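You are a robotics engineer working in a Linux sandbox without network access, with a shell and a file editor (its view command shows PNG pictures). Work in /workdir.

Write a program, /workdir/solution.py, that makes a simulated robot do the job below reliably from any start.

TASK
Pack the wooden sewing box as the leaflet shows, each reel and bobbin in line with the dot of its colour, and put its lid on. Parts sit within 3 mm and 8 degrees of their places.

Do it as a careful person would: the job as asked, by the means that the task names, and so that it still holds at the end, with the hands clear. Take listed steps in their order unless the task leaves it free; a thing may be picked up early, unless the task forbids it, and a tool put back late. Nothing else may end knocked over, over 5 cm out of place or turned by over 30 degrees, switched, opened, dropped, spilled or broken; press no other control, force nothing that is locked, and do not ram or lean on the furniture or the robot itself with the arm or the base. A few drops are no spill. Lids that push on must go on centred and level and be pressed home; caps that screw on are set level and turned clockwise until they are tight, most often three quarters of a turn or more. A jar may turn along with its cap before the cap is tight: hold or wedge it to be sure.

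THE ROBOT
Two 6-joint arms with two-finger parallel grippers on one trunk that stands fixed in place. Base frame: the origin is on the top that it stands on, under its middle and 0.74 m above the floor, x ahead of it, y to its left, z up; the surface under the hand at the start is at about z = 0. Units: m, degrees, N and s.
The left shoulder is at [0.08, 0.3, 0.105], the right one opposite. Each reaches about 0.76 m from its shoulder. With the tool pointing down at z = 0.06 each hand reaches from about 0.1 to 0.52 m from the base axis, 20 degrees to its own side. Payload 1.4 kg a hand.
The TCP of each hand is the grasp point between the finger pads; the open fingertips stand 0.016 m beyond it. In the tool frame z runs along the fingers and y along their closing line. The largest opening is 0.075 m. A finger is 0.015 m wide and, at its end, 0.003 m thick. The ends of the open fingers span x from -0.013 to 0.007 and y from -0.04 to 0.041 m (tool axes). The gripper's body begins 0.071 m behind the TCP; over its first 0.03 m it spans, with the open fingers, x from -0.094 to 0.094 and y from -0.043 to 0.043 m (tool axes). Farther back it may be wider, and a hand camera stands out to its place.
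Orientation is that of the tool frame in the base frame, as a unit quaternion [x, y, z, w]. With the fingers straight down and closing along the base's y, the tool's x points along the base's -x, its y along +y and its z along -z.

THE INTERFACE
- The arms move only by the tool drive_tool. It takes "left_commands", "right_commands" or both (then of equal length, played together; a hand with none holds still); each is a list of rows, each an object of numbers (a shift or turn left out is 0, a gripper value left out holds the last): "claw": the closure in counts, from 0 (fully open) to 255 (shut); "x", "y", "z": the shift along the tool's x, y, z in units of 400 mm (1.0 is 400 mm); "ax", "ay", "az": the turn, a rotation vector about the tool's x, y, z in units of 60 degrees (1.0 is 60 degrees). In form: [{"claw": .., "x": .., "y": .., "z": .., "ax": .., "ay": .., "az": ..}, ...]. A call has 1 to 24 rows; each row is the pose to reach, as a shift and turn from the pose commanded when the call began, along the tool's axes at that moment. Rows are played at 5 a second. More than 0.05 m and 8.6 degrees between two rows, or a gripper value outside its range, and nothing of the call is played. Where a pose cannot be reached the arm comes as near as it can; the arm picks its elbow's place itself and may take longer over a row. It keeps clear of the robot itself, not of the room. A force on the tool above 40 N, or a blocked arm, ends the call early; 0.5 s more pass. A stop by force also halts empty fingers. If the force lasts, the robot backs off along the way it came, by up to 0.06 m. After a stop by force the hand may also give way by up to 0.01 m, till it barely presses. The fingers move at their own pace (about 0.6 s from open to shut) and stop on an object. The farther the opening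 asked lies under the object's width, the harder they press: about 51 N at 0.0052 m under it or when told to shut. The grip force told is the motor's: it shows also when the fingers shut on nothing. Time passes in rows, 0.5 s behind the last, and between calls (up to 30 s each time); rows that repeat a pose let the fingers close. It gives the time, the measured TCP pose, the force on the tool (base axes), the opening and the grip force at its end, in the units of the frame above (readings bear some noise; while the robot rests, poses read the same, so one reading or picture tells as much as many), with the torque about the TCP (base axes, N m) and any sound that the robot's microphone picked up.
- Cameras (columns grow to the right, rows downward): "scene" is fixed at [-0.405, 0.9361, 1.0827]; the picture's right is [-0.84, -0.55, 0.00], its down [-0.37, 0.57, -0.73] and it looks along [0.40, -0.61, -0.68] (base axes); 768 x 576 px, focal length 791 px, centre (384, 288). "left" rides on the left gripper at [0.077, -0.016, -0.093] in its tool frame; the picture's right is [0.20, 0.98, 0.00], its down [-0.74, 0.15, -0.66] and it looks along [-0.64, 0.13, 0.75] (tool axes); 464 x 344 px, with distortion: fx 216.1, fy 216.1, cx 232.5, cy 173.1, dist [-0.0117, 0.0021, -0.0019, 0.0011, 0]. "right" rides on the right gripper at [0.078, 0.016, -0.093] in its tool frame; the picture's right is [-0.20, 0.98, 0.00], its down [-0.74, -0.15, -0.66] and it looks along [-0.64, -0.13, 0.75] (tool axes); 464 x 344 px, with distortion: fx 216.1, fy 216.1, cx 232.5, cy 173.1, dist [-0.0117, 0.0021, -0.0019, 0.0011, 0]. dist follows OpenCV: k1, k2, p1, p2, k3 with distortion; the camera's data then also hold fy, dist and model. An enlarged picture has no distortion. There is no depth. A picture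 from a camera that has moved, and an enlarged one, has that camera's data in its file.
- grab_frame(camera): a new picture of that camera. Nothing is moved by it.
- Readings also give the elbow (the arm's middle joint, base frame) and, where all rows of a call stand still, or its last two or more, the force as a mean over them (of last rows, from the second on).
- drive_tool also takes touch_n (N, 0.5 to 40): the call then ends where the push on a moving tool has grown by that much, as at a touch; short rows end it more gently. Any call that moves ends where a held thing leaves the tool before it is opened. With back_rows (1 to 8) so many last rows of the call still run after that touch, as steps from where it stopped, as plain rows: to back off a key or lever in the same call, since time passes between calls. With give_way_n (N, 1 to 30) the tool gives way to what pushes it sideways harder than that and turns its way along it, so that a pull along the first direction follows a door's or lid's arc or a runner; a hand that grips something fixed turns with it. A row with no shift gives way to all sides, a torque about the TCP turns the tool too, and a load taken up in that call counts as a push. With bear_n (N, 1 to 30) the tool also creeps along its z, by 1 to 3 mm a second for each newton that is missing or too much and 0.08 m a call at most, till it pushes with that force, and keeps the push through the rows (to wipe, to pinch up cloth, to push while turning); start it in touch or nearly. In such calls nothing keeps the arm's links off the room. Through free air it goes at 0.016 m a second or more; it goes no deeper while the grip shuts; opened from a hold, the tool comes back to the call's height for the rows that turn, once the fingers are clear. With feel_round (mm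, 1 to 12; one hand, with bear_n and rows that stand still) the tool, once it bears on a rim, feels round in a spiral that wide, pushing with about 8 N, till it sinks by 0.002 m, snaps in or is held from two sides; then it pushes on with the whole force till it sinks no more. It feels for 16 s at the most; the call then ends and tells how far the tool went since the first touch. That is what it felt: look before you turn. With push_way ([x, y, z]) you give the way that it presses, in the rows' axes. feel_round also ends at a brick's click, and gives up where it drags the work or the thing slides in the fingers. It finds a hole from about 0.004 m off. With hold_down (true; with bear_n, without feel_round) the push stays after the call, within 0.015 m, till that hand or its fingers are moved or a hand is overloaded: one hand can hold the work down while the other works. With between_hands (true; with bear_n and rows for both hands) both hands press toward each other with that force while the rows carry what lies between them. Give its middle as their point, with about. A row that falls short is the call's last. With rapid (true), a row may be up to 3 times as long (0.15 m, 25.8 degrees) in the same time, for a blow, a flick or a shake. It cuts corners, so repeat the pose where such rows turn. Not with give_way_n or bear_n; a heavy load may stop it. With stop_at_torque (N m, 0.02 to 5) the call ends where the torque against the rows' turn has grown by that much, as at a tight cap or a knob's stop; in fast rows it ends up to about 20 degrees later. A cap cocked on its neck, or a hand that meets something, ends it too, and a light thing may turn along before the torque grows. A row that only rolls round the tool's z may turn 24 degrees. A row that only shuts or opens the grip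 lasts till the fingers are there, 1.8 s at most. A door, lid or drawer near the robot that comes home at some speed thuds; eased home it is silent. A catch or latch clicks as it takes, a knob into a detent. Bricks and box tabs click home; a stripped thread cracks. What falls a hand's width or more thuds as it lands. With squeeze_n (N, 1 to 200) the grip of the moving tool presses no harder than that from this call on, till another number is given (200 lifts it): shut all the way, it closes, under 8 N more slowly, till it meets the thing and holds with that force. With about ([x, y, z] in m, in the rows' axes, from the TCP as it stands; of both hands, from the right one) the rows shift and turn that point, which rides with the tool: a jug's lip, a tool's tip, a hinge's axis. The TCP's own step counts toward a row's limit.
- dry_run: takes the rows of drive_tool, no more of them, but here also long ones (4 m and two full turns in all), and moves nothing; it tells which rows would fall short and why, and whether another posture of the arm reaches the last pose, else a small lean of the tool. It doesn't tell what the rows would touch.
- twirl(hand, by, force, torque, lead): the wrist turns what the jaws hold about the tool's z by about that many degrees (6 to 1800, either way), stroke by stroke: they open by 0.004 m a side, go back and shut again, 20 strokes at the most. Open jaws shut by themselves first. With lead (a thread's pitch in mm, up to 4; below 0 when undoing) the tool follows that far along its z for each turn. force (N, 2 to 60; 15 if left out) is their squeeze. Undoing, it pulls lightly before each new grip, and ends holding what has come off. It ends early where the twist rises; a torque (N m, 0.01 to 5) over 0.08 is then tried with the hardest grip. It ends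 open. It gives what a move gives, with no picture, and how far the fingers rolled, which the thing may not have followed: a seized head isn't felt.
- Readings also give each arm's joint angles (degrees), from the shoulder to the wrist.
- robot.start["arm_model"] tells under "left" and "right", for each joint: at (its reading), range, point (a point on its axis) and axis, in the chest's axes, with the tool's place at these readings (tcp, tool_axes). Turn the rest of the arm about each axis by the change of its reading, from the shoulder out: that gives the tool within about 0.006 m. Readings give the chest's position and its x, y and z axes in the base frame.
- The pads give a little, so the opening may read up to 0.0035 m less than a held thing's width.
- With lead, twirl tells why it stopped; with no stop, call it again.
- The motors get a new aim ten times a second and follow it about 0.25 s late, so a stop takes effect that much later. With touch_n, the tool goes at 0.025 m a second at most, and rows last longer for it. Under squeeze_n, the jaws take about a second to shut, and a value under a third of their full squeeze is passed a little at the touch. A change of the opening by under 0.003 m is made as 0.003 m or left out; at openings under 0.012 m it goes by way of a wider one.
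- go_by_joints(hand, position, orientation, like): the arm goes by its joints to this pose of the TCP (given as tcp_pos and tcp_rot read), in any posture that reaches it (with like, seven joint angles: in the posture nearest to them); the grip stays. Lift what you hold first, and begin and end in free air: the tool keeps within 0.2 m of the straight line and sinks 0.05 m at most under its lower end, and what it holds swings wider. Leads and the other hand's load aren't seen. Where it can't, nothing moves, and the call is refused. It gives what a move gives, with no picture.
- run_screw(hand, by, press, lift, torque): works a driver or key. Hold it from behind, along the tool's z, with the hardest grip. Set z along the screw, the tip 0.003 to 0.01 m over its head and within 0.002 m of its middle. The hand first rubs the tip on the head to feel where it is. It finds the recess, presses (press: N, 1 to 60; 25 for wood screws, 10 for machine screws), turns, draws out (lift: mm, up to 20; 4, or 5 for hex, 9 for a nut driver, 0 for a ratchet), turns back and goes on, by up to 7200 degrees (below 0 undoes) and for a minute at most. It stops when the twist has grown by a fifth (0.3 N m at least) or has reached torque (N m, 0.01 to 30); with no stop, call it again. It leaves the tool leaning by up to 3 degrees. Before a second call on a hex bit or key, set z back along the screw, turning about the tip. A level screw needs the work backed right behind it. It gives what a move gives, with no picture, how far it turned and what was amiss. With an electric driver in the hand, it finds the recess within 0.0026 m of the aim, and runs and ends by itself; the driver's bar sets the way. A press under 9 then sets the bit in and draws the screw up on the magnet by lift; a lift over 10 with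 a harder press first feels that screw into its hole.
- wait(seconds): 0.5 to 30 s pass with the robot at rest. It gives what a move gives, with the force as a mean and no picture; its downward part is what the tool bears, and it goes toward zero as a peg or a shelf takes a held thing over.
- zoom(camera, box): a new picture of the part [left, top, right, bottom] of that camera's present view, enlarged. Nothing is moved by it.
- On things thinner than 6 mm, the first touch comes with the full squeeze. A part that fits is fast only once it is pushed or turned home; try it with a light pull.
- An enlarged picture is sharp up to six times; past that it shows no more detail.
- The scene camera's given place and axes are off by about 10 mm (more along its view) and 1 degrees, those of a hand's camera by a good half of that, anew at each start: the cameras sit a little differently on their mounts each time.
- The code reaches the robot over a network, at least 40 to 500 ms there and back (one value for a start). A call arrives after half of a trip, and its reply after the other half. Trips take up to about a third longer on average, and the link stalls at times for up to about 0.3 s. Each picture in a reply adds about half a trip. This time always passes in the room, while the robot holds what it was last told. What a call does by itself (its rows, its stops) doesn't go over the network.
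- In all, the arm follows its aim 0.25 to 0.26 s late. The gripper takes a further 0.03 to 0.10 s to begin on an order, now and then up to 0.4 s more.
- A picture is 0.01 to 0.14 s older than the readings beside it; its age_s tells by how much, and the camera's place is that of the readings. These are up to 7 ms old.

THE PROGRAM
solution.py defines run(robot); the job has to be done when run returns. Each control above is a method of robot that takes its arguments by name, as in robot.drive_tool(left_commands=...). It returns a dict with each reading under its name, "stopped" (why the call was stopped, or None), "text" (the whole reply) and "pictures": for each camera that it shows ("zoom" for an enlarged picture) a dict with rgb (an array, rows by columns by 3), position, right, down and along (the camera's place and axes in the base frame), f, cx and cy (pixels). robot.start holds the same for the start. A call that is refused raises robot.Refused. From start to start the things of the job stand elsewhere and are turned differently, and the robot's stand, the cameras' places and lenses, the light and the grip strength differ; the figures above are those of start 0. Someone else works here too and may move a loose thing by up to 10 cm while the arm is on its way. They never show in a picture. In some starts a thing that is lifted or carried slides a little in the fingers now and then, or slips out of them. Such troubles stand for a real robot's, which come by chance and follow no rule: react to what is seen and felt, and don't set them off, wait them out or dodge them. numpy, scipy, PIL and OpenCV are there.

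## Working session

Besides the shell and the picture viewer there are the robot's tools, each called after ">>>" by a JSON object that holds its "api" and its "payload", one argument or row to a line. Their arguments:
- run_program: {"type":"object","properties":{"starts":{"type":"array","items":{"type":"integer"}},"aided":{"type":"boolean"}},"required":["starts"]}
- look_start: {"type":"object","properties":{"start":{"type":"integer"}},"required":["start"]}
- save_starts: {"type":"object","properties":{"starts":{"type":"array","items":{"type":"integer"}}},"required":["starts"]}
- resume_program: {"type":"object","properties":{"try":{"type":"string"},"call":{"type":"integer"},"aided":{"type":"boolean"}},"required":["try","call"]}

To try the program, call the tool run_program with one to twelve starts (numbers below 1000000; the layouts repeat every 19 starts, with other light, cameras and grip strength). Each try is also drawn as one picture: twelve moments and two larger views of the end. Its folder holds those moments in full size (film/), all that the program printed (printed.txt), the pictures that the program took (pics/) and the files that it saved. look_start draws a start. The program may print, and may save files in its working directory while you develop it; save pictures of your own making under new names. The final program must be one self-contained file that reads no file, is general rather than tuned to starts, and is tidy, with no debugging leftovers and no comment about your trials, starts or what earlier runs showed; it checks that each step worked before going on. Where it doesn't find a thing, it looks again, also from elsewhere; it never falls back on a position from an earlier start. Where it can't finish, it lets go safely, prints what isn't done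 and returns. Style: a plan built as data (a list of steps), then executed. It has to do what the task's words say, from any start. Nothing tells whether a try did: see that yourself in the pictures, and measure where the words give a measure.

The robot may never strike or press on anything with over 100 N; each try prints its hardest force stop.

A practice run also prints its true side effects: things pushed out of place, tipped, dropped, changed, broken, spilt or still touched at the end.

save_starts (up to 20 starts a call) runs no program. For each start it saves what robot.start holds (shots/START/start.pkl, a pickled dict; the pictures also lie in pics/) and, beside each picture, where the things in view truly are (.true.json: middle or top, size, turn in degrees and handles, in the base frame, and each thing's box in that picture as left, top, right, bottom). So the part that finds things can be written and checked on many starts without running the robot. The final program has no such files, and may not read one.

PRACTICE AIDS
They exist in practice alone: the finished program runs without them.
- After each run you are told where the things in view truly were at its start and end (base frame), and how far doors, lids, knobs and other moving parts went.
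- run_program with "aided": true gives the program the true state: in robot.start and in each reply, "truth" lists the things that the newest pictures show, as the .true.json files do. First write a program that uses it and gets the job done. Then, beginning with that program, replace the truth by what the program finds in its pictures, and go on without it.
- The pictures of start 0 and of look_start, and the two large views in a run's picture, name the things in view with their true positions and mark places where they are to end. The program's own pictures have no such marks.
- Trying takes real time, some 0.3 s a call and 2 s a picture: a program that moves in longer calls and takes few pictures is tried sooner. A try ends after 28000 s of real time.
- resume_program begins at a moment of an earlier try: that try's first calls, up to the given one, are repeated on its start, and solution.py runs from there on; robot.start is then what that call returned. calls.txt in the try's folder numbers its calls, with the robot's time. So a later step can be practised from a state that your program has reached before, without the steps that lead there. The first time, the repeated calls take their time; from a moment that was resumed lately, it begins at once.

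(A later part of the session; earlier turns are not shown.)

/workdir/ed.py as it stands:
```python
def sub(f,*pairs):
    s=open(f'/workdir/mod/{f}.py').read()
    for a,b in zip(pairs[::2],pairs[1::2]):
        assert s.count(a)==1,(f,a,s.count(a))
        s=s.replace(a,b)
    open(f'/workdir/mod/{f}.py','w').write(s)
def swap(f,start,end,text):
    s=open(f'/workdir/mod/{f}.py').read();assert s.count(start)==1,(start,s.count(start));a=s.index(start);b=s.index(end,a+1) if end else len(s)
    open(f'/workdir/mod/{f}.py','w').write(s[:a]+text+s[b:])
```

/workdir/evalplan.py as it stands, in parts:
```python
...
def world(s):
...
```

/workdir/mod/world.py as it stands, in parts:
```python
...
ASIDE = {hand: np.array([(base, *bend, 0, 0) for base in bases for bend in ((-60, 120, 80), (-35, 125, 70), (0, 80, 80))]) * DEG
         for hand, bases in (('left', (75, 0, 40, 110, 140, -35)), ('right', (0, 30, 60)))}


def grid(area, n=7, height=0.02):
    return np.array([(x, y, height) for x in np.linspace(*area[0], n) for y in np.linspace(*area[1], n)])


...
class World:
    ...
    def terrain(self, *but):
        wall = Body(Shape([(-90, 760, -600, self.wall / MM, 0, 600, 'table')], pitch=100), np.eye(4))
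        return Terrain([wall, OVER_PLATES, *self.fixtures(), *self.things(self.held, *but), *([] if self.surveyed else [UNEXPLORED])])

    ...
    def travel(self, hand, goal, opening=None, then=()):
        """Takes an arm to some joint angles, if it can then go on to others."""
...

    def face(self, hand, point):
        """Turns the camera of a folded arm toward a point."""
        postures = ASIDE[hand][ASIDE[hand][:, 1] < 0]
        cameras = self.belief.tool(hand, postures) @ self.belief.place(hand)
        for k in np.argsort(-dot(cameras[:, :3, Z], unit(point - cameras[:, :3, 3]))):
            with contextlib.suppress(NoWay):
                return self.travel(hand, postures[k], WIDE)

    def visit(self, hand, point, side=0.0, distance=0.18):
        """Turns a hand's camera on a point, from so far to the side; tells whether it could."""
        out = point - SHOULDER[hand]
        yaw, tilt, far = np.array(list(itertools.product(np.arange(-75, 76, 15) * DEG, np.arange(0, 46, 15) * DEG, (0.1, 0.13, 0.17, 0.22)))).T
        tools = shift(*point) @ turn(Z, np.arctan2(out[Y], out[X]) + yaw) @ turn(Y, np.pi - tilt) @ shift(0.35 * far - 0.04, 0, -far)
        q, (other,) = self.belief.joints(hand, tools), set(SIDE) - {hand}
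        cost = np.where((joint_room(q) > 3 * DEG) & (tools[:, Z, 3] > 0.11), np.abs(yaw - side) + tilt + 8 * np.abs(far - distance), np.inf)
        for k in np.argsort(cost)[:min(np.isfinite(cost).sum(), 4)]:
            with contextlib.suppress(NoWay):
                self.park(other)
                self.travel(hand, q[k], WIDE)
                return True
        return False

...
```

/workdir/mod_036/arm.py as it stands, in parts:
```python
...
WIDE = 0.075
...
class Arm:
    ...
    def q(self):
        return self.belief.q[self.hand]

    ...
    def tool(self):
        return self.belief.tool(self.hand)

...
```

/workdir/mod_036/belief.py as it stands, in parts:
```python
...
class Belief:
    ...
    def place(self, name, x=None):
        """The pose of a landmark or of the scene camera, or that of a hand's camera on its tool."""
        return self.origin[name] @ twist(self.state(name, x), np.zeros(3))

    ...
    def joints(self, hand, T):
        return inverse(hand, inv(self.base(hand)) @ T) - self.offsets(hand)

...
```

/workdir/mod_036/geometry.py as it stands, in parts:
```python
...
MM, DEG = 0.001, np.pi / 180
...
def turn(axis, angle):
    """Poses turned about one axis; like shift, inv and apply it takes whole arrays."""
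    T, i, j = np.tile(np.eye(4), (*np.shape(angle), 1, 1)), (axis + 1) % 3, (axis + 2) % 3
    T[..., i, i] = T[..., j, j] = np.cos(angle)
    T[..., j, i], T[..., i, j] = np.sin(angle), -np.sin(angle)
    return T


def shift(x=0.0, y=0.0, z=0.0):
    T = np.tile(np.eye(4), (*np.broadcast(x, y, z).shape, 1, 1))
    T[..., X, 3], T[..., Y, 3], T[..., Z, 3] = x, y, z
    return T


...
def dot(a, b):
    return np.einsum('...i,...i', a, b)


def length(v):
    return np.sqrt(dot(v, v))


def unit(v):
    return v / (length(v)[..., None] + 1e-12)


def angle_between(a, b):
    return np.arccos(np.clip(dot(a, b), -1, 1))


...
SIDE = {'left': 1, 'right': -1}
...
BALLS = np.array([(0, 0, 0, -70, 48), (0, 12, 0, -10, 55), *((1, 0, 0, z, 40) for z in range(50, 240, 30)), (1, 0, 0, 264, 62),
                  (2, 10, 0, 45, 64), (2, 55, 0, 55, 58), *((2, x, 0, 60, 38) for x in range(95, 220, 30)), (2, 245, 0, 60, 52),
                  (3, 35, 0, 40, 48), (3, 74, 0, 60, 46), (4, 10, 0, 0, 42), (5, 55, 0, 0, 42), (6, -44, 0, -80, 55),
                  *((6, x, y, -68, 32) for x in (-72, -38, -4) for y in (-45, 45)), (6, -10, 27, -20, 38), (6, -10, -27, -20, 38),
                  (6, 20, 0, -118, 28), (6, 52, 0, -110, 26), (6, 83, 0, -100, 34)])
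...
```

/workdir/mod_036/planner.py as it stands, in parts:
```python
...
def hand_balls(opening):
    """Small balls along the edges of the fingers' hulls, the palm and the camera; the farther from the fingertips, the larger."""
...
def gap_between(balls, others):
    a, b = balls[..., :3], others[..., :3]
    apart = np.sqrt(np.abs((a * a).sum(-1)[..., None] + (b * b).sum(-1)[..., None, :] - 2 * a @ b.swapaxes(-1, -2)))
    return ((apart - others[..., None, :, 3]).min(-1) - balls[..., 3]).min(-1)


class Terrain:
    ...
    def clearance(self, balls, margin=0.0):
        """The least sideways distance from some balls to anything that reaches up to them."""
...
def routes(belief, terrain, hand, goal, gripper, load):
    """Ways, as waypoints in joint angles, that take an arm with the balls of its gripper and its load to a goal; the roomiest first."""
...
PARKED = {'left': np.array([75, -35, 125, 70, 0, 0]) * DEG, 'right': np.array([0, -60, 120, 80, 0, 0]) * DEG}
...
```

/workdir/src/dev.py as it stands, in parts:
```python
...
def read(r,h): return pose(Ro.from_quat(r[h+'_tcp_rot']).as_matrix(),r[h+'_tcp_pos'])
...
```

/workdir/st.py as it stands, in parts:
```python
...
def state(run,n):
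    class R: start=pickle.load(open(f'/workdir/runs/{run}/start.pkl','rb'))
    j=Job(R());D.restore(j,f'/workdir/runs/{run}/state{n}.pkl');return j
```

```bash
cd /workdir && cat mod/arm.py mod/dev.py; cat st.py
```

```text
from belief import *
from dev import *  # dev

# ---------------------------------------------------------------- driving an arm

WIDE = 0.075
STIFFNESS = np.array([70, 70, 70, 9, 9, 9])
FRICTION = np.array([0.15, 0.4, 0.33, 0.38, 0.27, 0.18]) * DEG
BACKLASH = np.array([0.45, 0, 0, 0, 0.5, 0.5]) * DEG


class Trouble(Exception):
    """A move or a look did not turn out as planned."""


class NoWay(Trouble):
    """No move was found, and none was made."""


class NoGrip(Trouble):
    """The fingers have no room round a part, or no way on with it."""


class Caught(Trouble):
    """The hand, or what it holds, is stuck."""


def strides(hand, start, end, pace):
    """Joint angles from start to end, so far apart that each makes one row, easing in and out."""
    fine = np.linspace(start, end, 41)
    T = forward(hand, fine)
    steps = untwist(inv(T[:-1]) @ T[1:], np.zeros(3))
    rows = np.r_[0, np.cumsum(np.maximum(length(steps[:, :3]) / 0.043, length(steps[:, 3:]) / (7.2 * DEG)) / pace + 1e-9)]
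    share = np.cumsum(np.r_[0.7, np.ones(int(rows[-1])), 0.3])
    return np.array([np.interp(share / share[-1] * rows[-1], rows, column) for column in fine.T]).T


class Arm:
    """One arm. aim holds the joint angles last commanded; the soft joints trail them by their sag and,
    in the sense in which they last moved, by their friction."""

    def __init__(self, robot, hand, belief):
        self.robot, self.hand, self.belief = robot, hand, belief
        self.note(robot.start)
        self.aim, self.sense, self.sag = self.q, np.zeros(6), np.zeros(6)

    @property
    def q(self):
        return self.belief.q[self.hand]

    @property
    def tool(self):
        return self.belief.tool(self.hand)

    def note(self, reply):
        self.belief.moved(self.hand, inverse(self.hand, read_pose(reply, self.hand)))
        self.opening = reply[self.hand + '_opening']
        self.force = np.array(reply[self.hand + '_contact_force'])  # dev

    def commands(self, rows, opening=None):
        claw = {} if opening is None else {'claw': float(np.clip(255 * (1 - opening / WIDE), 0, 255))}
        steps = untwist(inv(forward(self.hand, self.aim)) @ forward(self.hand, rows), np.zeros(3))
        for before, after in zip(steps[:, 3:], steps[1:, 3:]):
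            after -= 2 * np.pi * unit(after) * (length(after - before) > np.pi)
        steps /= np.repeat([0.4, 60 * DEG], 3)
        return {self.hand + '_commands': [dict(zip(('x', 'y', 'z', 'ax', 'ay', 'az'), step.tolist()), **claw) for step in steps]}

    def allowed(self, waypoints):
        """Whether the robot would follow a way without coming too near to itself."""
        rows = np.vstack([np.linspace(a, b, n + 1)[1:] for a, b, n in zip([self.aim, *waypoints], waypoints, (3, 14, 3, 2))])
        with contextlib.suppress(self.robot.Refused):
            text = self.robot.dry_run(**self.commands(rows))['text']
            if 'fall short' in text: dev('  DRY', text[:200], self.q / DEG, waypoints[-1] / DEG)  # dev
            return 'fall short' not in text
        return False

    def play(self, rows, opening=None, **options):
        """Commands joint angles, a row for each."""
        if length(untwist(inv(forward(self.hand, self.aim)) @ forward(self.hand, rows[0]), np.zeros(3)) / np.repeat([0.045, 8 * DEG], 3)) > 1.4:
            rows = [*strides(self.hand, self.aim, rows[0], 0.7), *rows[1:]]
        for some in np.array_split(np.array(rows), (len(rows) + 23) // 24):
            try:
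                reply = self.robot.drive_tool(**self.commands(some, opening), **options)
            except self.robot.Refused as refusal:
                raise Trouble(f'the {self.hand} arm refused a move: {refusal}') from None
            self.note(reply)
            self.aim = some[-1]
            if len(reply['text'].split('time:')[0]) > 3: dev('  TEXT', reply['text'].split('time:')[0].strip())  # dev
            if reply['stopped']:
                self.aim, self.sense = self.q, np.zeros(6)
                raise Trouble(f'the {self.hand} arm was stopped: {reply["stopped"]}')
            if 'out of reach' in reply['text']:
                self.stay(reply)
                raise Trouble(f'the {self.hand} arm fell short')

    def stay(self, reply):
        """Makes the pose where a move has ended short the commanded one, and avoids that posture from now on."""
        position, orientation, like = (reply[f'{self.hand}_{name}'] for name in ('tcp_pos', 'tcp_rot', 'joint angles'))
        with contextlib.suppress(self.robot.Refused):
            self.robot.go_by_joints(hand=self.hand, position=position, orientation=orientation, like=like)
        self.aim, self.sense = self.q, np.zeros(6)
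        self.belief.shunned[self.hand].append((self.q, 6))

    def lead(self, path):
        """What to command so that the joints follow a path."""
        rows, q = [], self.q
        for goal in path:
            moving = ((goal - q) * self.sense > 0) | (np.abs(goal - q) > np.maximum(BACKLASH / 2, 0.1 * DEG))
            self.sense, q = np.where(moving, np.sign(goal - q), self.sense), np.where(moving, goal, q)
            rows.append(goal + self.sag + FRICTION * self.sense)
        return np.array(rows)

    def sweep(self, path, opening=None):
        """Follows a path through free air."""
        self.play(self.lead(path), opening)

    def follow(self, waypoints, opening=None):
        """Drives through waypoints in joint angles, slowly on the first and the last leg."""
        legs = zip([self.q, *waypoints], waypoints, (0.5, 1, 0.5))
        self.sweep([q for a, b, pace in legs if np.abs(a - b).max() > 0.01 * DEG for q in strides(self.hand, a, b, pace)], opening)
        if not alike(self.tool, self.belief.tool(self.hand, waypoints[-1]), 20 * MM, 6 * DEG):
            dev('  LAG', (waypoints[-1] - self.q) / DEG, self.force)
            self.belief.shunned[self.hand].append((waypoints[-1], 6))
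            self.ease()
            self.rise(0.02)
            raise Trouble(f'the {self.hand} arm did not get there')

    def line(self, T, step=12 * MM):
        """Joint angles along a line of the tool, about step apart and closer at the end; a long way down is lined up early."""
        d = untwist(T @ inv(self.tool), self.tool[:3, 3])
        haste = np.where((d[Z] < -0.02) & (np.arange(6) != Z), 3, 1)
        share = np.cumsum(np.r_[np.ones(int(max(length((haste * d)[:3]) / step, length((haste * d)[3:]) / (4 * DEG)))), 0.6, 0.25])
        path = self.belief.joints(self.hand, twist(d * np.minimum(np.outer(share / share[-1], haste), 1), self.tool[:3, 3]) @ self.tool)
        if joint_room(path).min() < -1.5 * DEG:
            raise Trouble(f'the {self.hand} arm cannot reach')
        return path

    def glide(self, T, step=8 * MM):
        """Moves straight on toward T, giving way to whatever it meets; tells how far above T it ends."""
        self.play(self.lead(self.line(T, step)))
        return (self.tool - T)[Z, 3]

    def descend(self, T, step=8 * MM):
        """Comes straight down to T, making up for a small lag; tells how far above T it stays."""
        lag, extra = self.glide(T, step), 0.0
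        while 1.2 * MM < lag < 7 * MM and extra < 4 * MM:
            extra += 0.7 * lag
            lag = self.glide(shift(z=-extra) @ T) - extra
        return lag

    def rise(self, height, warily=False):
        """Moves straight up by so much; warily, it first makes sure that the hand is not caught."""
        start = self.tool
        for up in (11 * MM, height) if warily and height > 16 * MM else (height,):
            if self.glide(shift(z=up) @ start, 12 * MM) < -7 * MM:
                self.ease()
                raise Caught(f'the {self.hand} hand does not come free')

    def home_in(self, T, opening=None):
        """Comes down to T with each joint always from the same side, so that its backlash repeats, and learns from where it ends."""
        path, share = self.line(shift(z=3 * MM) @ T), np.array([1, 0.6, 0.25, 0.08, 0])
        self.sweep(np.vstack([path - BACKLASH, self.belief.joints(self.hand, shift(z=3 * MM * share) @ T) - share[:, None] * BACKLASH]), opening)
        lag = self.belief.joints(self.hand, T) - self.q
        self.sag = np.clip(self.sag + 0.4 * lag / max(np.abs(lag).max() / DEG, 1), -1.2 * DEG, 1.2 * DEG)

    def press(self, T, point, force):
        """Pushes a point that rides with the tool straight down, toward tool pose T, and eases off again."""
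        goal = self.lead([self.belief.joints(self.hand, T)])[0]
        lever = untwist(self.belief.tool(self.hand, self.q + 1e-6 * np.eye(6)) @ inv(self.tool), point)[:, Z] / 1e-6
        self.play(np.repeat(strides(self.hand, self.aim, goal - force * lever / STIFFNESS, 0.3), 2, 0))
        dev('  pressed', force, (self.tool - T)[:3, 3] / MM, self.force)
        self.ease()

    def ease(self):
        """Stays where it is, and pushes on nothing."""
        self.play(strides(self.hand, self.aim, self.q + self.sag, 0.6))

    def grip(self, opening, **options):
        self.play([self.aim], opening, **options)
from shapes import *
import time,pickle,copy,os
np.set_printoptions(precision=1,suppress=True,linewidth=200)
T0=time.time();RESUME=None
def clock(): return round(time.time()-T0)
def dev(*a,**k):
    with open('dev.txt','a') as f: print(*a,file=f,**k)
def keep(w,name):
    d=dict(x=w.belief.__dict__,arms={h:{k:v for k,v in a.__dict__.items() if k not in('robot','belief')} for h,a in w.arms.items()},
           parts={n:(p.T,p.packed,p.lost,p.tries) for n,p in w.parts.items()},held=w.held and w.held.name,props={k:b.T for k,b in w.props.items()},
           lens={k:(v.f,v.c) for k,v in w.lens.items()},
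           **{k:getattr(w,k) for k in ('gain','wall','dots','surveyed','holder','width','perch','grip','first_grip')})
    pickle.dump(d,open(f'{name}.pkl','wb'))
def restore(w,path):
    d=pickle.load(open(path,'rb'));w.belief.__dict__.update(d['x'])
    for h,a in d['arms'].items(): w.arms[h].__dict__.update(a)
    for n,v in d['parts'].items(): p=w.parts[n];p.T,p.packed,p.lost,p.tries=v;p.tries=0
    for k in ('gain','wall','dots','surveyed','holder','width','perch','grip','first_grip'): setattr(w,k,d[k])
    for k,(f,c) in d['lens'].items(): w.lens[k].f,w.lens[k].c=f,c
    w.held=d['held'] and w.parts[d['held']];w.landmarks=dict(box=box_shape(w.threads()),board=BOARD);w.props={k:Body(LEAFLET if k=='leaflet' else LID_BOARD,T) for k,T in d['props'].items()}
def resume(job,left):
    if RESUME:
        run,n=RESUME
        if 'scene' in job.robot.start['pictures']: pass
        restore(job,f'/workdir/runs/{run}/state{n}.pkl');job.robot.n=n
        return left[3:]
    return [s for s in left if not s.parts or not ONLY or any(k in p for k in ONLY for p in s.parts)]
BIAS=np.zeros(3)
ONLY=()
class Counted:
    """numbers the calls like calls.txt"""
    def __init__(s,r,n=0):
        s.r,s.n,s.start,s.Refused,s.t,s.truth=r,n,r.start,r.Refused,0,None
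        if RESUME: s.start=pickle.load(open(f'/workdir/runs/{RESUME[0]}/start.pkl','rb'))
        pickle.dump(dict(s.start),open('start.pkl','wb'))
    def __getattr__(s,k):
        def f(**a):
            s.n+=1;o=getattr(s.r,k)(**a);s.t=o.get('time',s.t)
            if k in('drive_tool','wait'):
                with open('log.pkl','ab') as fl: pickle.dump((s.n,a,{x:y for x,y in o.items() if x not in('pictures','truth')}),fl)
            if k in('zoom','grab_frame'):
                s.truth=o.get('truth')
                for t in s.truth or ():
                    if 'sewing box' in t['name'] and 'lid' not in t['name']: s.box=t
            return o
        return f
def true_off(w,view,part,T):
    """true minus believed centre, relative to the box"""
    b=w.robot.__dict__.get('box');ts=[t for t in view.truth or () if part.name.split()[-1] in t['name']]
    if not b or not ts: return ''
    B=w.belief.place('box');Bt=shift(*b['centre'][:2])@turn(Z,np.arctan2(B[1,0],B[0,0]) if abs((np.arctan2(B[1,0],B[0,0])/DEG-b['yaw']+90)%180-90)<1.2 else b['yaw']*DEG)
    c=apply(Bt@inv(B)@T,part.kind.shape.centre);t=min(ts,key=lambda t:length(c-t['centre']))
    return f"TRUE {(t['centre']-c)/MM} t{t['tilt']}"
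def dump(w,view,part,T,tag):
    v={k:x for k,x in view.__dict__.items() if k not in('hsv','maps')};v['rgb']=cv2.imencode('.png',np.clip(np.round(view.rgb),0,255).astype(np.uint8))[1];v['hidden']=cv2.imencode('.png',view.hidden)[1]
    w.things();st=dict(parts={n:p.T for n,p in w.parts.items() if p.T is not None},box=w.belief.place('box'),board=w.belief.place('board'),leaflet=w.props['leaflet'].T,threads=w.threads())
    pickle.dump((v,part.name,T,st),open(f'd{w.robot.n:04d}_{tag}_{part.name.replace(" ","_")}.pkl','wb'))
import sys,pickle,time; sys.path.insert(0,'/workdir/mod')
from job import *
import dev as D
def state(run,n):
    class R: start=pickle.load(open(f'/workdir/runs/{run}/start.pkl','rb'))
    j=Job(R());D.restore(j,f'/workdir/runs/{run}/state{n}.pkl');return j
```

```bash
cd /workdir && grep -n "PARKED\|^def \|^class " mod/planner.py mod/geometry.py mod/belief.py | head -70; sed -n '/^def routes/,/^class /p' mod/planner.py | head -60
```

```text
mod/planner.py:10:class Kind:
mod/planner.py:34:def lopsided(offset):
mod/planner.py:39:def heights(width, *levels):
mod/planner.py:44:def hand_balls(opening):
mod/planner.py:56:def carry(T, balls):
mod/planner.py:61:def gap_between(balls, others):
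mod/planner.py:67:class Terrain:
mod/planner.py:115:def routes(belief, terrain, hand, goal, gripper, load):
mod/planner.py:137:PARKED = {'left': np.array([75, -35, 125, 70, 0, 0]) * DEG, 'right': np.array([0, -60, 120, 80, 0, 0]) * DEG}
mod/planner.py:140:def opening_for(width, gap):
mod/planner.py:144:def strain(belief, terrain, hand, tools, width, gap, lift, sights):
mod/planner.py:160:        free = np.min([terrain.clearance(arm[:, LINK_BALLS]), gap_between(arm, np.vstack([belief.balls(other, PARKED[other]), POLE])) - 5 * MM,
mod/planner.py:171:class Move:
mod/planner.py:190:class Router:
mod/geometry.py:20:def turn(axis, angle):
mod/geometry.py:28:def shift(x=0.0, y=0.0, z=0.0):
mod/geometry.py:34:def pose(rotation, position):
mod/geometry.py:40:def inv(T):
mod/geometry.py:44:def apply(T, points):
mod/geometry.py:49:def dot(a, b):
mod/geometry.py:53:def length(v):
mod/geometry.py:57:def unit(v):
mod/geometry.py:61:def angle_between(a, b):
mod/geometry.py:65:def twist(d, pivot):
mod/geometry.py:70:def untwist(T, pivot):
mod/geometry.py:74:def alike(A, B, apart, askew):
mod/geometry.py:79:def spread(mm, degrees):
mod/geometry.py:103:def link_poses(hand, q):
mod/geometry.py:111:def forward(hand, q):
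mod/geometry.py:115:def arm_balls(hand, q):
mod/geometry.py:121:def inverse(hand, T):
mod/geometry.py:137:def joint_room(q):
mod/belief.py:6:def read_pose(reply, hand):
mod/belief.py:10:class Belief:
def routes(belief, terrain, hand, goal, gripper, load):
    """Ways, as waypoints in joint angles, that take an arm with the balls of its gripper and its load to a goal; the roomiest first."""
    start = belief.q[hand]
    leave, enter = ([*(q + RAISED), *(np.r_[q[0], bend, q[5]] for bend in FOLDED)] for q in (start, goal))
    ways = np.array([(start, a, b, goal) for a in leave for b in enter])
    q = np.concatenate([np.linspace(ways[:, i], ways[:, i + 1], n, axis=1)[:, 1:] for i, n in enumerate((6, 36, 7))], 1)[:, :-1]
    arm, tools = belief.balls(hand, q), belief.tool(hand, q)
    load = carry(tools, load)
    balls = np.concatenate([arm[..., LINK_BALLS, :], carry(tools, gripper), load], -2)
    other, = set(SIDE) - {hand}
    from_ends = np.minimum(*(length(tools[..., :3, 3] - belief.tool(hand, end)[:3, 3]) for end in (start, goal)))
    tight = [terrain.clearance(balls, margin) < 0 for margin in (0.5 * MM, np.minimum(0.3 * from_ends + MM, 0.014)[..., None], 0.025)]
    struck = tight[0] | (gap_between(arm, np.vstack([belief.balls(other), POLE])) < 0) | (gap_between(load, arm[..., BALLS[:, 0] < 2, :]) < 0.012)
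    leaving = np.cumprod(struck, axis=1).astype(bool) & (np.arange(q.shape[1]) < 4)
    effort = np.abs(np.diff(ways, axis=1)).max(2).sum(1) + 2 * (tools[..., Z, 3].max(1) - tools[..., Z, 3].min())
    cost = effort + (4 * leaving + 2 * tight[1] + 0.03 * tight[2]).sum(1)
    cost[(struck & ~leaving).any(1) | (ways[..., 1].min(1) < LOWEST[1])] = np.inf
    return [list(ways[k, 1:]) for k in np.argsort(cost) if np.isfinite(cost[k])]


# ---------------------------------------------------------------- where and how to hold a part

PARKED = {'left': np.array([75, -35, 125, 70, 0, 0]) * DEG, 'right': np.array([0, -60, 120, 80, 0, 0]) * DEG}


def opening_for(width, gap):
    return round(float(np.clip(width + 2 * gap, 0.013, WIDE)), 3)


def strain(belief, terrain, hand, tools, width, gap, lift, sights):
    """How awkward it is to come straight down to each of some tool poses (infinite: impossible) with some points in sight,
    and the room at the fingers."""
    shape, tools = tools.shape[:-2], tools.reshape(-1, 4, 4)
    cost, room = np.full(len(tools), np.inf), np.zeros(len(tools))
    i = np.flatnonzero((tools[:, Z, Z] < -0.42) & (np.abs(tools[:, Z, Y]) < 0.4))
    if len(i):
        q = belief.joints(hand, tools[i])
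        slack = np.minimum(joint_room(q), joint_room(belief.joints(hand, shift(z=lift) @ tools[i])))
        i, q, slack = (a[slack > 1.5 * DEG] for a in (i, q, slack))
    if len(i):
        room[i] = np.min([terrain.clearance(carry(tools[i], hand_balls(w))) for w in {round(width, 3), opening_for(width, gap)}], 0)
        i, q, slack = (a[room[i] > 0] for a in (i, q, slack))
    if len(i):
        other, = set(SIDE) - {hand}
        arm, cameras = belief.balls(hand, q), shift(z=lift / 2) @ tools[i] @ belief.place(hand)
        free = np.min([terrain.clearance(arm[:, LINK_BALLS]), gap_between(arm, np.vstack([belief.balls(other, PARKED[other]), POLE])) - 5 * MM,
                       gap_between(arm[:, BALLS[:, 0] >= 4], np.vstack([FOOT, belief.balls(hand)[:2]])) + 12 * MM], 0)
        cost[i] = (4 * np.exp(-room[i] / (2.5 * MM)) + 4 * np.exp(-room[i] / MM) + 2.5 * np.exp(-slack / (4 * DEG)) + 3 * np.exp(-np.abs(free) / (15 * MM))
                   + 2 * (1 + tools[i, Z, Z]) + 12 * tools[i, Z, Y] ** 2 + 0.06 * q[:, 5] ** 2
                   + 4 * terrain.hides(sights, cameras[:, :3, 3]) ** 2 + 1.5 * np.maximum(cameras[:, Z, Z] + 0.55, 0)
                   + sum(weight * np.exp(-dot(q - bad, q - bad) / (20 * DEG) ** 2) for bad, weight in belief.shunned[hand])
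                   + np.where(free > 5 * MM, 0, np.inf))
    return cost.reshape(shape), room.reshape(shape)


@dataclasses.dataclass
class Move:
```

```bash
cd /workdir && export OMP_NUM_THREADS=1 && sed -n 84,139p mod/geometry.py && cat > t2.py <<'E'
from st import *
j=state('036_start2017',652)
print(j.held and j.held.name,j.holder,j.belief.place('box')[:3],{h:j.belief.q[h]/DEG for h in SIDE}, j.wall)
for h in SIDE:
    C=j.belief.tool(h,PARKED[h])@j.belief.place(h);print(h,C[:3,3]*1000,C[:3,2]*10,j.belief.tool(h,PARKED[h])[:3,3]*1000)
E
python t2.py; ls runs/036_start2017/state*
```

```text
# ---------------------------------------------------------------- the arms' build

SIDE = {'left': 1, 'right': -1}
SHOULDER = {hand: np.array([0.06, 0.3 * side, 0.105]) for hand, side in SIDE.items()}
LOWEST, HIGHEST = np.array([[-148, -88, 2, -88, -88, -118], [148, 118, 175, 88, 88, 118]]) * DEG
UPPER_ARM, FOREARM, FOREARM_RISE, WRIST = 0.264, 0.245, 0.06, 0.074
FLANGE = shift(0.1663, 0, -0.044) @ turn(Y, 90 * DEG)
LINKS = ((np.eye(4), Z), (shift(0.02), Y), (shift(z=UPPER_ARM) @ turn(Y, -90 * DEG), Y),
         (shift(FOREARM, 0, FOREARM_RISE), Y), (shift(WRIST), Z), (np.eye(4), X))
# Balls that enclose an arm: link, x, y, z, radius (mm). Link 6 is the tool.
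BALLS = np.array([(0, 0, 0, -70, 48), (0, 12, 0, -10, 55), *((1, 0, 0, z, 40) for z in range(50, 240, 30)), (1, 0, 0, 264, 62),
                  (2, 10, 0, 45, 64), (2, 55, 0, 55, 58), *((2, x, 0, 60, 38) for x in range(95, 220, 30)), (2, 245, 0, 60, 52),
                  (3, 35, 0, 40, 48), (3, 74, 0, 60, 46), (4, 10, 0, 0, 42), (5, 55, 0, 0, 42), (6, -44, 0, -80, 55),
                  *((6, x, y, -68, 32) for x in (-72, -38, -4) for y in (-45, 45)), (6, -10, 27, -20, 38), (6, -10, -27, -20, 38),
                  (6, 20, 0, -118, 28), (6, 52, 0, -110, 26), (6, 83, 0, -100, 34)])
POLE = np.array([*((max(-0.365 * (z - 0.1), -0.15), 0, z, 0.024) for z in np.arange(0.16, 0.66, 0.02)), *((-0.113, y, 0.645, 0.044) for y in (-0.028, 0.028))])
FOOT = np.array([(0, 0, z, 0.05) for z in np.arange(0, 0.045, 0.01)])


def link_poses(hand, q):
    poses, T = [], shift(*SHOULDER[hand])
    for i, (offset, axis) in enumerate(LINKS):
        T = T @ offset @ turn(axis, q[..., i])
        poses.append(T)
    return np.stack([*poses, T @ FLANGE], -3)


def forward(hand, q):
    return link_poses(hand, q)[..., -1, :, :]


def arm_balls(hand, q):
    T = link_poses(hand, q)[..., BALLS[:, 0], :3, :]
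    centres = (T[..., :3] @ (BALLS[:, 1:4, None] * MM))[..., 0] + T[..., 3]
    return np.concatenate([centres, np.broadcast_to(BALLS[:, 4:] * MM, (*centres.shape[:-1], 1))], -1)


def inverse(hand, T):
    """The joint angles for tool poses; out of reach, the elbow's angle lies beyond its range."""
    T = shift(*-SHOULDER[hand]) @ T @ inv(FLANGE)
    base = np.arctan2(T[..., Y, 3], T[..., X, 3])
    T = turn(Z, -base) @ T
    pitch = np.arctan2(-T[..., Z, X], T[..., X, X])
    out, up = T[..., X, 3] - 0.02 - WRIST * np.cos(pitch), T[..., Z, 3] + WRIST * np.sin(pitch)
    fore = np.hypot(FOREARM, FOREARM_RISE)
    cosine = (out ** 2 + up ** 2 - UPPER_ARM ** 2 - fore ** 2) / (2 * UPPER_ARM * fore)
    bend = np.arccos(np.clip(cosine, -1, 1))
    shoulder = np.arctan2(out, up) - np.arctan2(fore * np.sin(bend), UPPER_ARM + fore * np.cos(bend))
    elbow = bend + np.arctan2(FOREARM_RISE, FOREARM)
    return np.stack([base, shoulder, np.where(cosine < 1, elbow, -1.0), pitch - shoulder - elbow + np.pi / 2,
                     np.arcsin(np.clip(T[..., Y, X], -1, 1)), np.arctan2(-T[..., Y, Z], T[..., Y, Y])], -1)


def joint_room(q):
    """How far the joints are from their stops, and the elbow from being stretched."""
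    return np.minimum(np.minimum(q - LOWEST, HIGHEST - q).min(-1), (q[..., 2] - 28 * DEG) / 2)
None right [[ 0.   1.   0.   0.4]
 [-1.   0.   0.   0.2]
 [ 0.   0.   1.   0. ]] {'left': array([ 75.3, -35.1, 124.7,  70.2,  -0.3,   0.4]), 'right': array([61.3, 39.1, 66. , 79.2, 10.3, 61.1])} -0.39
left [ 91.7 331.  205.6] [ 1.   8.2 -5.7] [109.9 432.  133.2]
right [  28.6 -283.3  220.7] [ 9.7 -1.5 -2. ] [ 154.3 -299.4  196.1]
runs/036_start2017/state1073.pkl
runs/036_start2017/state115.pkl
runs/036_start2017/state1169.pkl
runs/036_start2017/state1183.pkl
runs/036_start2017/state1236.pkl
runs/036_start2017/state1239.pkl
runs/036_start2017/state145.pkl
runs/036_start2017/state176.pkl
runs/036_start2017/state200.pkl
runs/036_start2017/state235.pkl
runs/036_start2017/state267.pkl
runs/036_start2017/state304.pkl
runs/036_start2017/state334.pkl
runs/036_start2017/state374.pkl
runs/036_start2017/state409.pkl
runs/036_start2017/state462.pkl
runs/036_start2017/state49.pkl
runs/036_start2017/state491.pkl
runs/036_start2017/state523.pkl
runs/036_start2017/state554.pkl
runs/036_start2017/state583.pkl
runs/036_start2017/state614.pkl
runs/036_start2017/state652.pkl
runs/036_start2017/state770.pkl
runs/036_start2017/state83.pkl
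runs/036_start2017/state915.pkl
```

```bash
cd /workdir && export OMP_NUM_THREADS=1 && cat ed.py && python - <<'E'
from ed import *
swap('world','    def face(self, hand, point):','    def visit(','''    def face(self, hand, point):
        """Turns the wrist of a parked arm so that its camera sees a point beyond the fingertips."""
        turns = np.array([(0, 0, 0, 0, yaw, roll) for yaw in range(-60, 61, 20) for roll in range(-110, 111, 10)]) * DEG
        tools = self.belief.tool(hand, PARKED[hand] + turns)
        aims = dot(tools[:, :3, :3] @ (-0.85, 0, 0.52), unit(point - (tools @ self.belief.place(hand))[:, :3, 3]))
        for k in np.argsort(0.05 * length(turns) - aims)[:9:4]:
            with contextlib.suppress(NoWay):
                return self.travel(hand, PARKED[hand] + turns[k], WIDE)

''')
E
cat > t2.py <<'E'
from st import *
j=state('036_start2017',652)
for h in SIDE: j.belief.q[h]=PARKED[h]
for point in ((0.4,0.13,0.06),(0.25,0.15,0.06),(0.3,0.28,0.06),(0.42,0.25,0.06)):
  point=np.array(point)
  for hand in SIDE:
    turns = np.array([(0, 0, 0, 0, yaw, roll) for yaw in range(-60, 61, 20) for roll in range(-110, 111, 10)]) * DEG
    tools = j.belief.tool(hand, PARKED[hand] + turns)
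    aims = dot(tools[:, :3, :3] @ (-0.85, 0, 0.52), unit(point - (tools @ j.belief.place(hand))[:, :3, 3]))
    for k in np.argsort(0.05 * length(turns) - aims)[:9:4]:
        w=routes(j.belief,j.terrain(),hand,PARKED[hand]+turns[k],hand_balls(0.07)[::2],np.array([[0,0,0,MM]]))
        print(point,hand,turns[k][4:]/DEG,round(np.arccos(aims[k])/DEG),len(w),(tools[k]@j.belief.place(hand))[:3,3]/MM, np.array(w[0][:2])[:,:4].ravel()/DEG if w else '')
E
python t2.py
```

```text
def sub(f,*pairs):
    s=open(f'/workdir/mod/{f}.py').read()
    for a,b in zip(pairs[::2],pairs[1::2]):
        assert s.count(a)==1,(f,a,s.count(a))
        s=s.replace(a,b)
    open(f'/workdir/mod/{f}.py','w').write(s)
def swap(f,start,end,text):
    s=open(f'/workdir/mod/{f}.py').read();assert s.count(start)==1,(start,s.count(start));a=s.index(start);b=s.index(end,a+1) if end else len(s)
    open(f'/workdir/mod/{f}.py','w').write(s[:a]+text+s[b:])
[0.4 0.1 0.1] left [-20. 110.] 17 81 [ 41.1 514.5 209.4] [ 75. -35. 125.  70.  75. -35. 125.  70.]
[0.4 0.1 0.1] left [  0. 100.] 27 81 [ -1.3 495.  239.5] [ 75. -35. 125.  70.  75. -35. 125.  70.]
[0.4 0.1 0.1] left [-20.  80.] 36 81 [ 23.6 454.5 192.7] [ 75. -35. 125.  70.  75. -35. 125.  70.]
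[0.4 0.1 0.1] right [  0. -70.] 8 0 [  81.5 -412.7  264.2] 
[0.4 0.1 0.1] right [  0. -50.] 21 0 [  54.1 -385.9  241.9] 
[0.4 0.1 0.1] right [ 20. -70.] 20 0 [ 103.3 -382.7  236.9] 
[0.2 0.1 0.1] left [  0. 110.] 29 81 [  8.2 513.9 244.9] [ 75. -35. 125.  70.  75. -35. 125.  70.]
[0.2 0.1 0.1] left [-20. 100.] 35 81 [ 32.  495.9 202.6] [ 75. -35. 125.  70.  75. -35. 125.  70.]
[0.2 0.1 0.1] left [-20.  90.] 41 81 [ 26.1 475.7 197. ] [ 75. -35. 125.  70.  75. -35. 125.  70.]
[0.2 0.1 0.1] right [  0. -90.] 9 0 [ 114.5 -425.7  290.8] 
[0.2 0.1 0.1] right [ 20. -80.] 16 0 [ 121.2 -390.6  247.6] 
[0.2 0.1 0.1] right [ 20. -70.] 20 0 [ 103.3 -382.7  236.9] 
[0.3 0.3 0.1] left [  0. 110.] 14 81 [  8.2 513.9 244.9] [ 75. -35. 125.  70.  75. -35. 125.  70.]
[0.3 0.3 0.1] left [ 0. 90.] 23 81 [ -7.2 474.8 234. ] [ 75. -35. 125.  70.  75. -35. 125.  70.]
[0.3 0.3 0.1] left [ 20. 100.] 27 81 [-20.7 488.2 284.7] [ 75. -35. 125.  70.  75. -35. 125.  70.]
[0.3 0.3 0.1] right [  0. -80.] 13 0 [  97.6 -421.   277.1] 
[0.3 0.3 0.1] right [ 20. -70.] 17 0 [ 103.3 -382.7  236.9] 
[0.3 0.3 0.1] right [ 20. -60.] 22 48 [  86.1 -371.6  228.3] [  0. -60. 120.  80.   0. -60. 120.  80.]
[0.4 0.2 0.1] left [-20. 110.] 7 81 [ 41.1 514.5 209.4] [ 75. -35. 125.  70.  75. -35. 125.  70.]
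[0.4 0.2 0.1] left [  0. 110.] 16 81 [  8.2 513.9 244.9] [ 75. -35. 125.  70.  75. -35. 125.  70.]
[0.4 0.2 0.1] left [ 0. 80.] 26 81 [ -9.5 453.8 228.7] [ 75. -35. 125.  70.  75. -35. 125.  70.]
[0.4 0.2 0.1] right [  0. -70.] 10 0 [  81.5 -412.7  264.2] 
[0.4 0.2 0.1] right [ 20. -70.] 16 0 [ 103.3 -382.7  236.9] 
[0.4 0.2 0.1] right [   0. -100.] 15 0 [ 131.9 -426.5  304.7] 
```

```bash
cd /workdir && export OMP_NUM_THREADS=1 && sed -n 44,114p mod/planner.py && python - <<'E'
from ed import *
swap('world','    def face(self, hand, point):','    def visit(','''    def face(self, hand, point):
        """Turns the idle hand, well away from the busy one, so that its camera sees a point beyond the fingertips."""
        tools, balls = self.belief.tool(hand, LOOKOUTS), self.belief.balls(hand, LOOKOUTS)[:, BALLS[:, 0] > 0]
        aims = dot(tools[:, :3, :3] @ (-0.85, 0, 0.52), unit(point - (tools @ self.belief.place(hand))[:, :3, 3]))
        free = (self.terrain().clearance(balls) > 4 * MM) & (gap_between(balls, self.belief.balls(self.holder)) > 0.07)
        for k in np.argsort(0.07 * length(LOOKOUTS - PARKED[hand]) - aims - 3 * free)[:9:4]:
            with contextlib.suppress(NoWay):
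                return self.travel(hand, LOOKOUTS[k], WIDE)

''')
sub('world','''

def grid(area''','''LOOKOUTS = np.array([(base, *bend, yaw, roll) for base in (0, 15, 35, 55, 75) for bend in ((-60, 120, 80), (-35, 118, 70), (-10, 100, 50))
                     for yaw in (-40, -20, 0, 20, 40) for roll in range(-105, 106, 15)]) * DEG


def grid(area''')
s=open('mod/world.py').read().replace("(0, 30, 60)))}LOOK","(0, 30, 60)))}\nLOOK");open('mod/world.py','w').write(s)
E
cat > t2.py <<'E'
from st import *
j=state('036_start2017',652)
p=j.parts['divider']
def trav(hand,q,o):
    w=routes(j.belief,j.terrain(),hand,q,hand_balls(0.07)[::2],np.array([[0,0,0,MM]]))
    T=j.belief.tool(hand,q);C=T@j.belief.place(hand)
    print(point*1000,hand,q/DEG,len(w),C[:3,3]/MM,round(angle_between(T[:3,:3]@(-0.85,0,0.52),point-C[:3,3])/DEG))
    raise NoWay
j.travel=trav
for point in ((0.4,0.13,0.06),(0.25,0.15,0.06),(0.3,0.28,0.06),(0.42,0.25,0.06)):
  point=np.array(point)
  for hand in SIDE:
    j.holder,=set(SIDE)-{hand}
    j.belief.q[hand]=PARKED[hand];j.belief.q[j.holder]=j.belief.joints(j.holder,shift(*point)@shift(z=.03)@turn(Y,np.pi-0.2))
    t=time.time();j.face(hand,point);print(round(time.time()-t,2))
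E
python t2.py
```

```text
def hand_balls(opening):
    """Small balls along the edges of the fingers' hulls, the palm and the camera; the farther from the fingertips, the larger."""
    z, hull = np.r_[16, 13.4, np.arange(10, -42, -3), np.arange(-45, -73, -6)], FINGER[[0, 1, -2, -1]] * (1, 0.94, 1, 1)
    back, front, thick = (np.interp(-z, -hull[:, 0], hull[:, i]) for i in (1, 2, 3))
    finger = np.vstack([np.c_[x, y + opening / MM / 2, z] for x, y in (
        (back, 0 * z), (front, 0 * z), (front, thick), (back + 0.3 * thick, 0.7 * thick), ((back + front) / 2, 0.9 * thick))])
    palm = [(x, y, -70) for x in range(-94, 20, 12) for y in (0, 22, 43)]
    half = np.vstack([np.c_[finger, np.interp(finger[:, Z], (-65, -40, 10), (4, 1.4, 1.2))], np.c_[palm, np.full(len(palm), 5)],
                      [(83, 17, -100, 23), (52, 10, -108, 24), (20, 10, -110, 28)]])
    return np.vstack([half, half * (1, -1, 1, 1)]) * MM


def carry(T, balls):
    centres = apply(T, balls[:, :3])
    return np.concatenate([centres, np.broadcast_to(balls[:, 3:], (*centres.shape[:-1], 1))], -1)


def gap_between(balls, others):
    a, b = balls[..., :3], others[..., :3]
    apart = np.sqrt(np.abs((a * a).sum(-1)[..., None] + (b * b).sum(-1)[..., None, :] - 2 * a @ b.swapaxes(-1, -2)))
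    return ((apart - others[..., None, :, 3]).min(-1) - balls[..., 3]).min(-1)


class Terrain:
    """The heights of things as seen from above, and for each height how far each place is from anything higher."""

    CELL, CORNER, SIZE = 1.5 * MM, np.array([-0.09, -0.54]), np.array([560, 860])

    def __init__(self, bodies):
        self.height = np.zeros(self.SIZE, np.float32)
        for hull in sorted((apply(body.T, hull) for body in bodies for hull in body.shape.hulls), key=lambda h: h[:, Z].max()):
            step = 0.5 * MM if hull[:, Z].max() < 0.075 else 0.015
            corners = np.round((hull[:, 1::-1] - self.CORNER[::-1]) / self.CELL * 16).astype(np.int32)
            cv2.fillConvexPoly(self.height, cv2.convexHull(corners), max(np.ceil(hull[:, Z].max() / step - 0.3) * step, 0.0), shift=4)
        self.levels, self.maps = np.unique(self.height), {}

    def cells(self, points):
        return np.clip(np.round((points[..., :2] - self.CORNER) / self.CELL), 0, self.SIZE - 1).astype(np.int32) @ (self.SIZE[1], 1)

    def top(self, points):
        return self.height.ravel()[self.cells(points)]

    def clearance(self, balls, margin=0.0):
        """The least sideways distance from some balls to anything that reaches up to them."""
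        radius, cells = balls[..., 3] + margin, self.cells(balls)
        level, room = np.searchsorted(self.levels, balls[..., Z] - radius, 'right') - 1, np.zeros(cells.shape, np.float32)
        for k in np.flatnonzero(np.bincount(level[level >= 0])):
            if k not in self.maps:
                free = cv2.distanceTransform((self.height <= self.levels[k]).astype(np.uint8), cv2.DIST_L2, 5)
                self.maps[k] = (np.minimum(free, 85) * 3).astype(np.uint8).ravel()
            here = level == k
            room[here] = self.maps[k][cells[here]] * (self.CELL / 3)
        return (room - radius).min(-1)

    def hides(self, points, eyes):
        """The share of some points that is hidden from each of some eyes."""
        along = points[:, None] + (eyes[:, None, None] - points[:, None]) * np.linspace(0.04, 0.6, 15)[:, None]
        return (self.top(along) > along[..., Z]).any(-1).mean(-1)

    def lift(self, kind, T):
        """How far a part has to rise to be free of its neighbours, and the fingers to be free of the part."""
        points, lifts = apply(T, kind.outline), np.arange(0.015, 0.12, 0.005)
        free = self.clearance(carry(shift(z=lifts), np.c_[points, np.full(len(points), 8 * MM)])) > 0
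        return max(lifts[free.argmax()], np.ptp(points[:, Z]) - kind.lowest * abs(T[Z, Z]) + 0.012)


LINK_BALLS = (BALLS[:, 0] >= 2) & (BALLS[:, 0] <= 5)
RAISED = -np.array([*((0, shoulder, 0, 0, 0, 0) for shoulder in (0, 5, 11, 19, 30, 45)), (0, 0, 15, 0, 0, 0), (0, 0, 40, 0, 0, 0)]) * DEG
FOLDED = np.array([(-25, 115, 65, 0), (0, 85, 65, 0)]) * DEG


[400. 130.  60.] left [ 15. -35. 118.  70.   0.  75.] 89 [163.6 448.9 257.9] 64
[400. 130.  60.] left [  0. -35. 118.  70.   0.  45.] 89 [148.4 385.2 238. ] 67
[400. 130.  60.] left [ 15. -60. 120.  80.   0.  60.] 71 [ 49.5 403.9 249.5] 62
1.39
[400. 130.  60.] right [ 35. -35. 118.  70.   0. -30.] 0 [ 142.1 -304.8  231.2] 58
[400. 130.  60.] right [ 35. -35. 118.  70.   0. -15.] 0 [ 117.2 -283.   227.1] 59
[400. 130.  60.] right [  0. -60. 120.  80.   0. -75.] 0 [  89.4 -417.3  270.5] 49
1.67
[250. 150.  60.] left [ 15. -60. 120.  80.   0.  90.] 71 [ 92.7 437.  284.7] 67
[250. 150.  60.] left [  0. -60. 120.  80.  20.  90.] 71 [ 99.8 444.6 323.4] 65
[250. 150.  60.] left [ 15. -35. 118.  70.   0.  90.] 89 [190.6 462.7 269.9] 68
1.6
[250. 150.  60.] right [ 35. -35. 118.  70.   0. -60.] 0 [ 201.9 -326.6  249.1] 59
[250. 150.  60.] right [ 35. -60. 120.  80. -20. -60.] 0 [ 114.7 -408.6  282.9] 53
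[250. 150.  60.] right [ 55. -35. 118.  70. -20. -30.] 0 [ 150.8 -296.8  250.2] 61
1.63
[300. 280.  60.] left [ 35. -60. 120.  80.  20.  90.] 69 [ 14.2 433.4 322.7] 66
[300. 280.  60.] left [ 55. -60. 120.  80.   0. 105.] 66 [ 19.5 437.7 302.5] 66
[300. 280.  60.] left [ 35. -35. 118.  70.   0. 105.] 89 [155.  508.1 281.4] 70
1.69
[300. 280.  60.] right [ 35. -35. 118.  70.   0. -45.] 0 [ 171.  -319.7  238.7] 51
[300. 280.  60.] right [ 35. -60. 120.  80.   0. -45.] 0 [  96.4 -372.2  237.5] 47
[300. 280.  60.] right [ 55. -35. 118.  70.   0. -30.] 0 [ 139.5 -277.8  231.1] 54
1.73
[420. 250.  60.] left [ 35. -35. 118.  70.   0.  75.] 89 [108.3 470.3 257.3] 65
[420. 250.  60.] left [ 15. -35. 118.  70.   0.  45.] 89 [124.6 401.3 237.8] 69
[420. 250.  60.] left [ 35. -60. 120.  80.   0.  60.] 69 [ 16.6 389.  249.3] 63
1.3
[420. 250.  60.] right [ 35. -35. 118.  70.   0. -30.] 0 [ 142.1 -304.8  231.2] 51
[420. 250.  60.] right [ 15. -35. 118.  70.   0. -60.] 0 [ 184.  -372.1  249.2] 47
[420. 250.  60.] right [ 35. -35. 118.  70. -20. -45.] 0 [ 170.6 -342.5  266.6] 48
1.9
```

```bash
cd /workdir && export OMP_NUM_THREADS=1 && python - <<'E'
from ed import *
sub('world','[:, BALLS[:, 0] > 0]','[:, BALLS[:, 0] >= 2]')
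E
sed -i 's/angle_between(T\[:3,:3\]@(-0.85,0,0.52),point-C\[:3,3\])/angle_between(T[:3,:3]@(-0.85,0,0.52),unit(point-C[:3,3]))/' t2.py; python t2.py
```

```text
[400. 130.  60.] left [ 15. -35. 118.  70.   0.  75.] 89 [163.6 448.9 257.9] 6
[400. 130.  60.] left [  0. -35. 118.  70.   0.  45.] 89 [148.4 385.2 238. ] 13
[400. 130.  60.] left [ 15. -60. 120.  80.   0.  60.] 71 [ 49.5 403.9 249.5] 13
1.54
[400. 130.  60.] right [ 35. -10. 100.  50. -20. -75.] 8 [ 339.6 -269.2  318.8] 8
[400. 130.  60.] right [ 15. -10. 100.  50.   0. -75.] 47 [ 355.8 -342.7  284.1] 15
[400. 130.  60.] right [ 55. -10. 100.  50. -40. -60.] 5 [ 276.3 -206.7  329.2] 13
1.62
[250. 150.  60.] left [ 15. -60. 120.  80.   0.  90.] 71 [ 92.7 437.  284.7] 10
[250. 150.  60.] left [  0. -60. 120.  80.  20.  90.] 71 [ 99.8 444.6 323.4] 8
[250. 150.  60.] left [ 15. -35. 118.  70.   0.  90.] 89 [190.6 462.7 269.9] 15
1.67
[250. 150.  60.] right [ 35. -10. 100.  50.   0. -90.] 8 [ 378.6 -232.6  304.2] 10
[250. 150.  60.] right [  15.  -10.  100.   50.    0. -105.] 31 [ 407.3 -337.3  325.2] 14
[250. 150.  60.] right [ 15. -10. 100.  50.  20. -90.] 47 [ 398.1 -308.2  273.5] 19
1.81
[300. 280.  60.] left [ 35. -60. 120.  80.  20.  90.] 69 [ 14.2 433.4 322.7] 8
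[300. 280.  60.] left [ 55. -60. 120.  80.   0. 105.] 66 [ 19.5 437.7 302.5] 6
[300. 280.  60.] left [ 35. -35. 118.  70.   0. 105.] 89 [155.  508.1 281.4] 7
1.46
[300. 280.  60.] right [ 35. -10. 100.  50.   0. -75.] 8 [ 353.3 -240.2  284. ] 9
[300. 280.  60.] right [ 15. -10. 100.  50.  20. -90.] 47 [ 398.1 -308.2  273.5] 12
[300. 280.  60.] right [ 55. -10. 100.  50. -20. -45.] 5 [ 263.7 -181.9  274.9] 18
1.64
[420. 250.  60.] left [ 35. -35. 118.  70.   0.  75.] 89 [108.3 470.3 257.3] 7
[420. 250.  60.] left [ 15. -35. 118.  70.   0.  45.] 89 [124.6 401.3 237.8] 14
[420. 250.  60.] left [ 35. -60. 120.  80.   0.  60.] 69 [ 16.6 389.  249.3] 14
1.29
[420. 250.  60.] right [ 35. -10. 100.  50. -20. -75.] 8 [ 339.6 -269.2  318.8] 6
[420. 250.  60.] right [ 55. -10. 100.  50. -40. -60.] 5 [ 276.3 -206.7  329.2] 8
[420. 250.  60.] right [ 55. -10. 100.  50.  40.  75.] 5 [ 82.4 -25.3 377.2] 7
1.85
```

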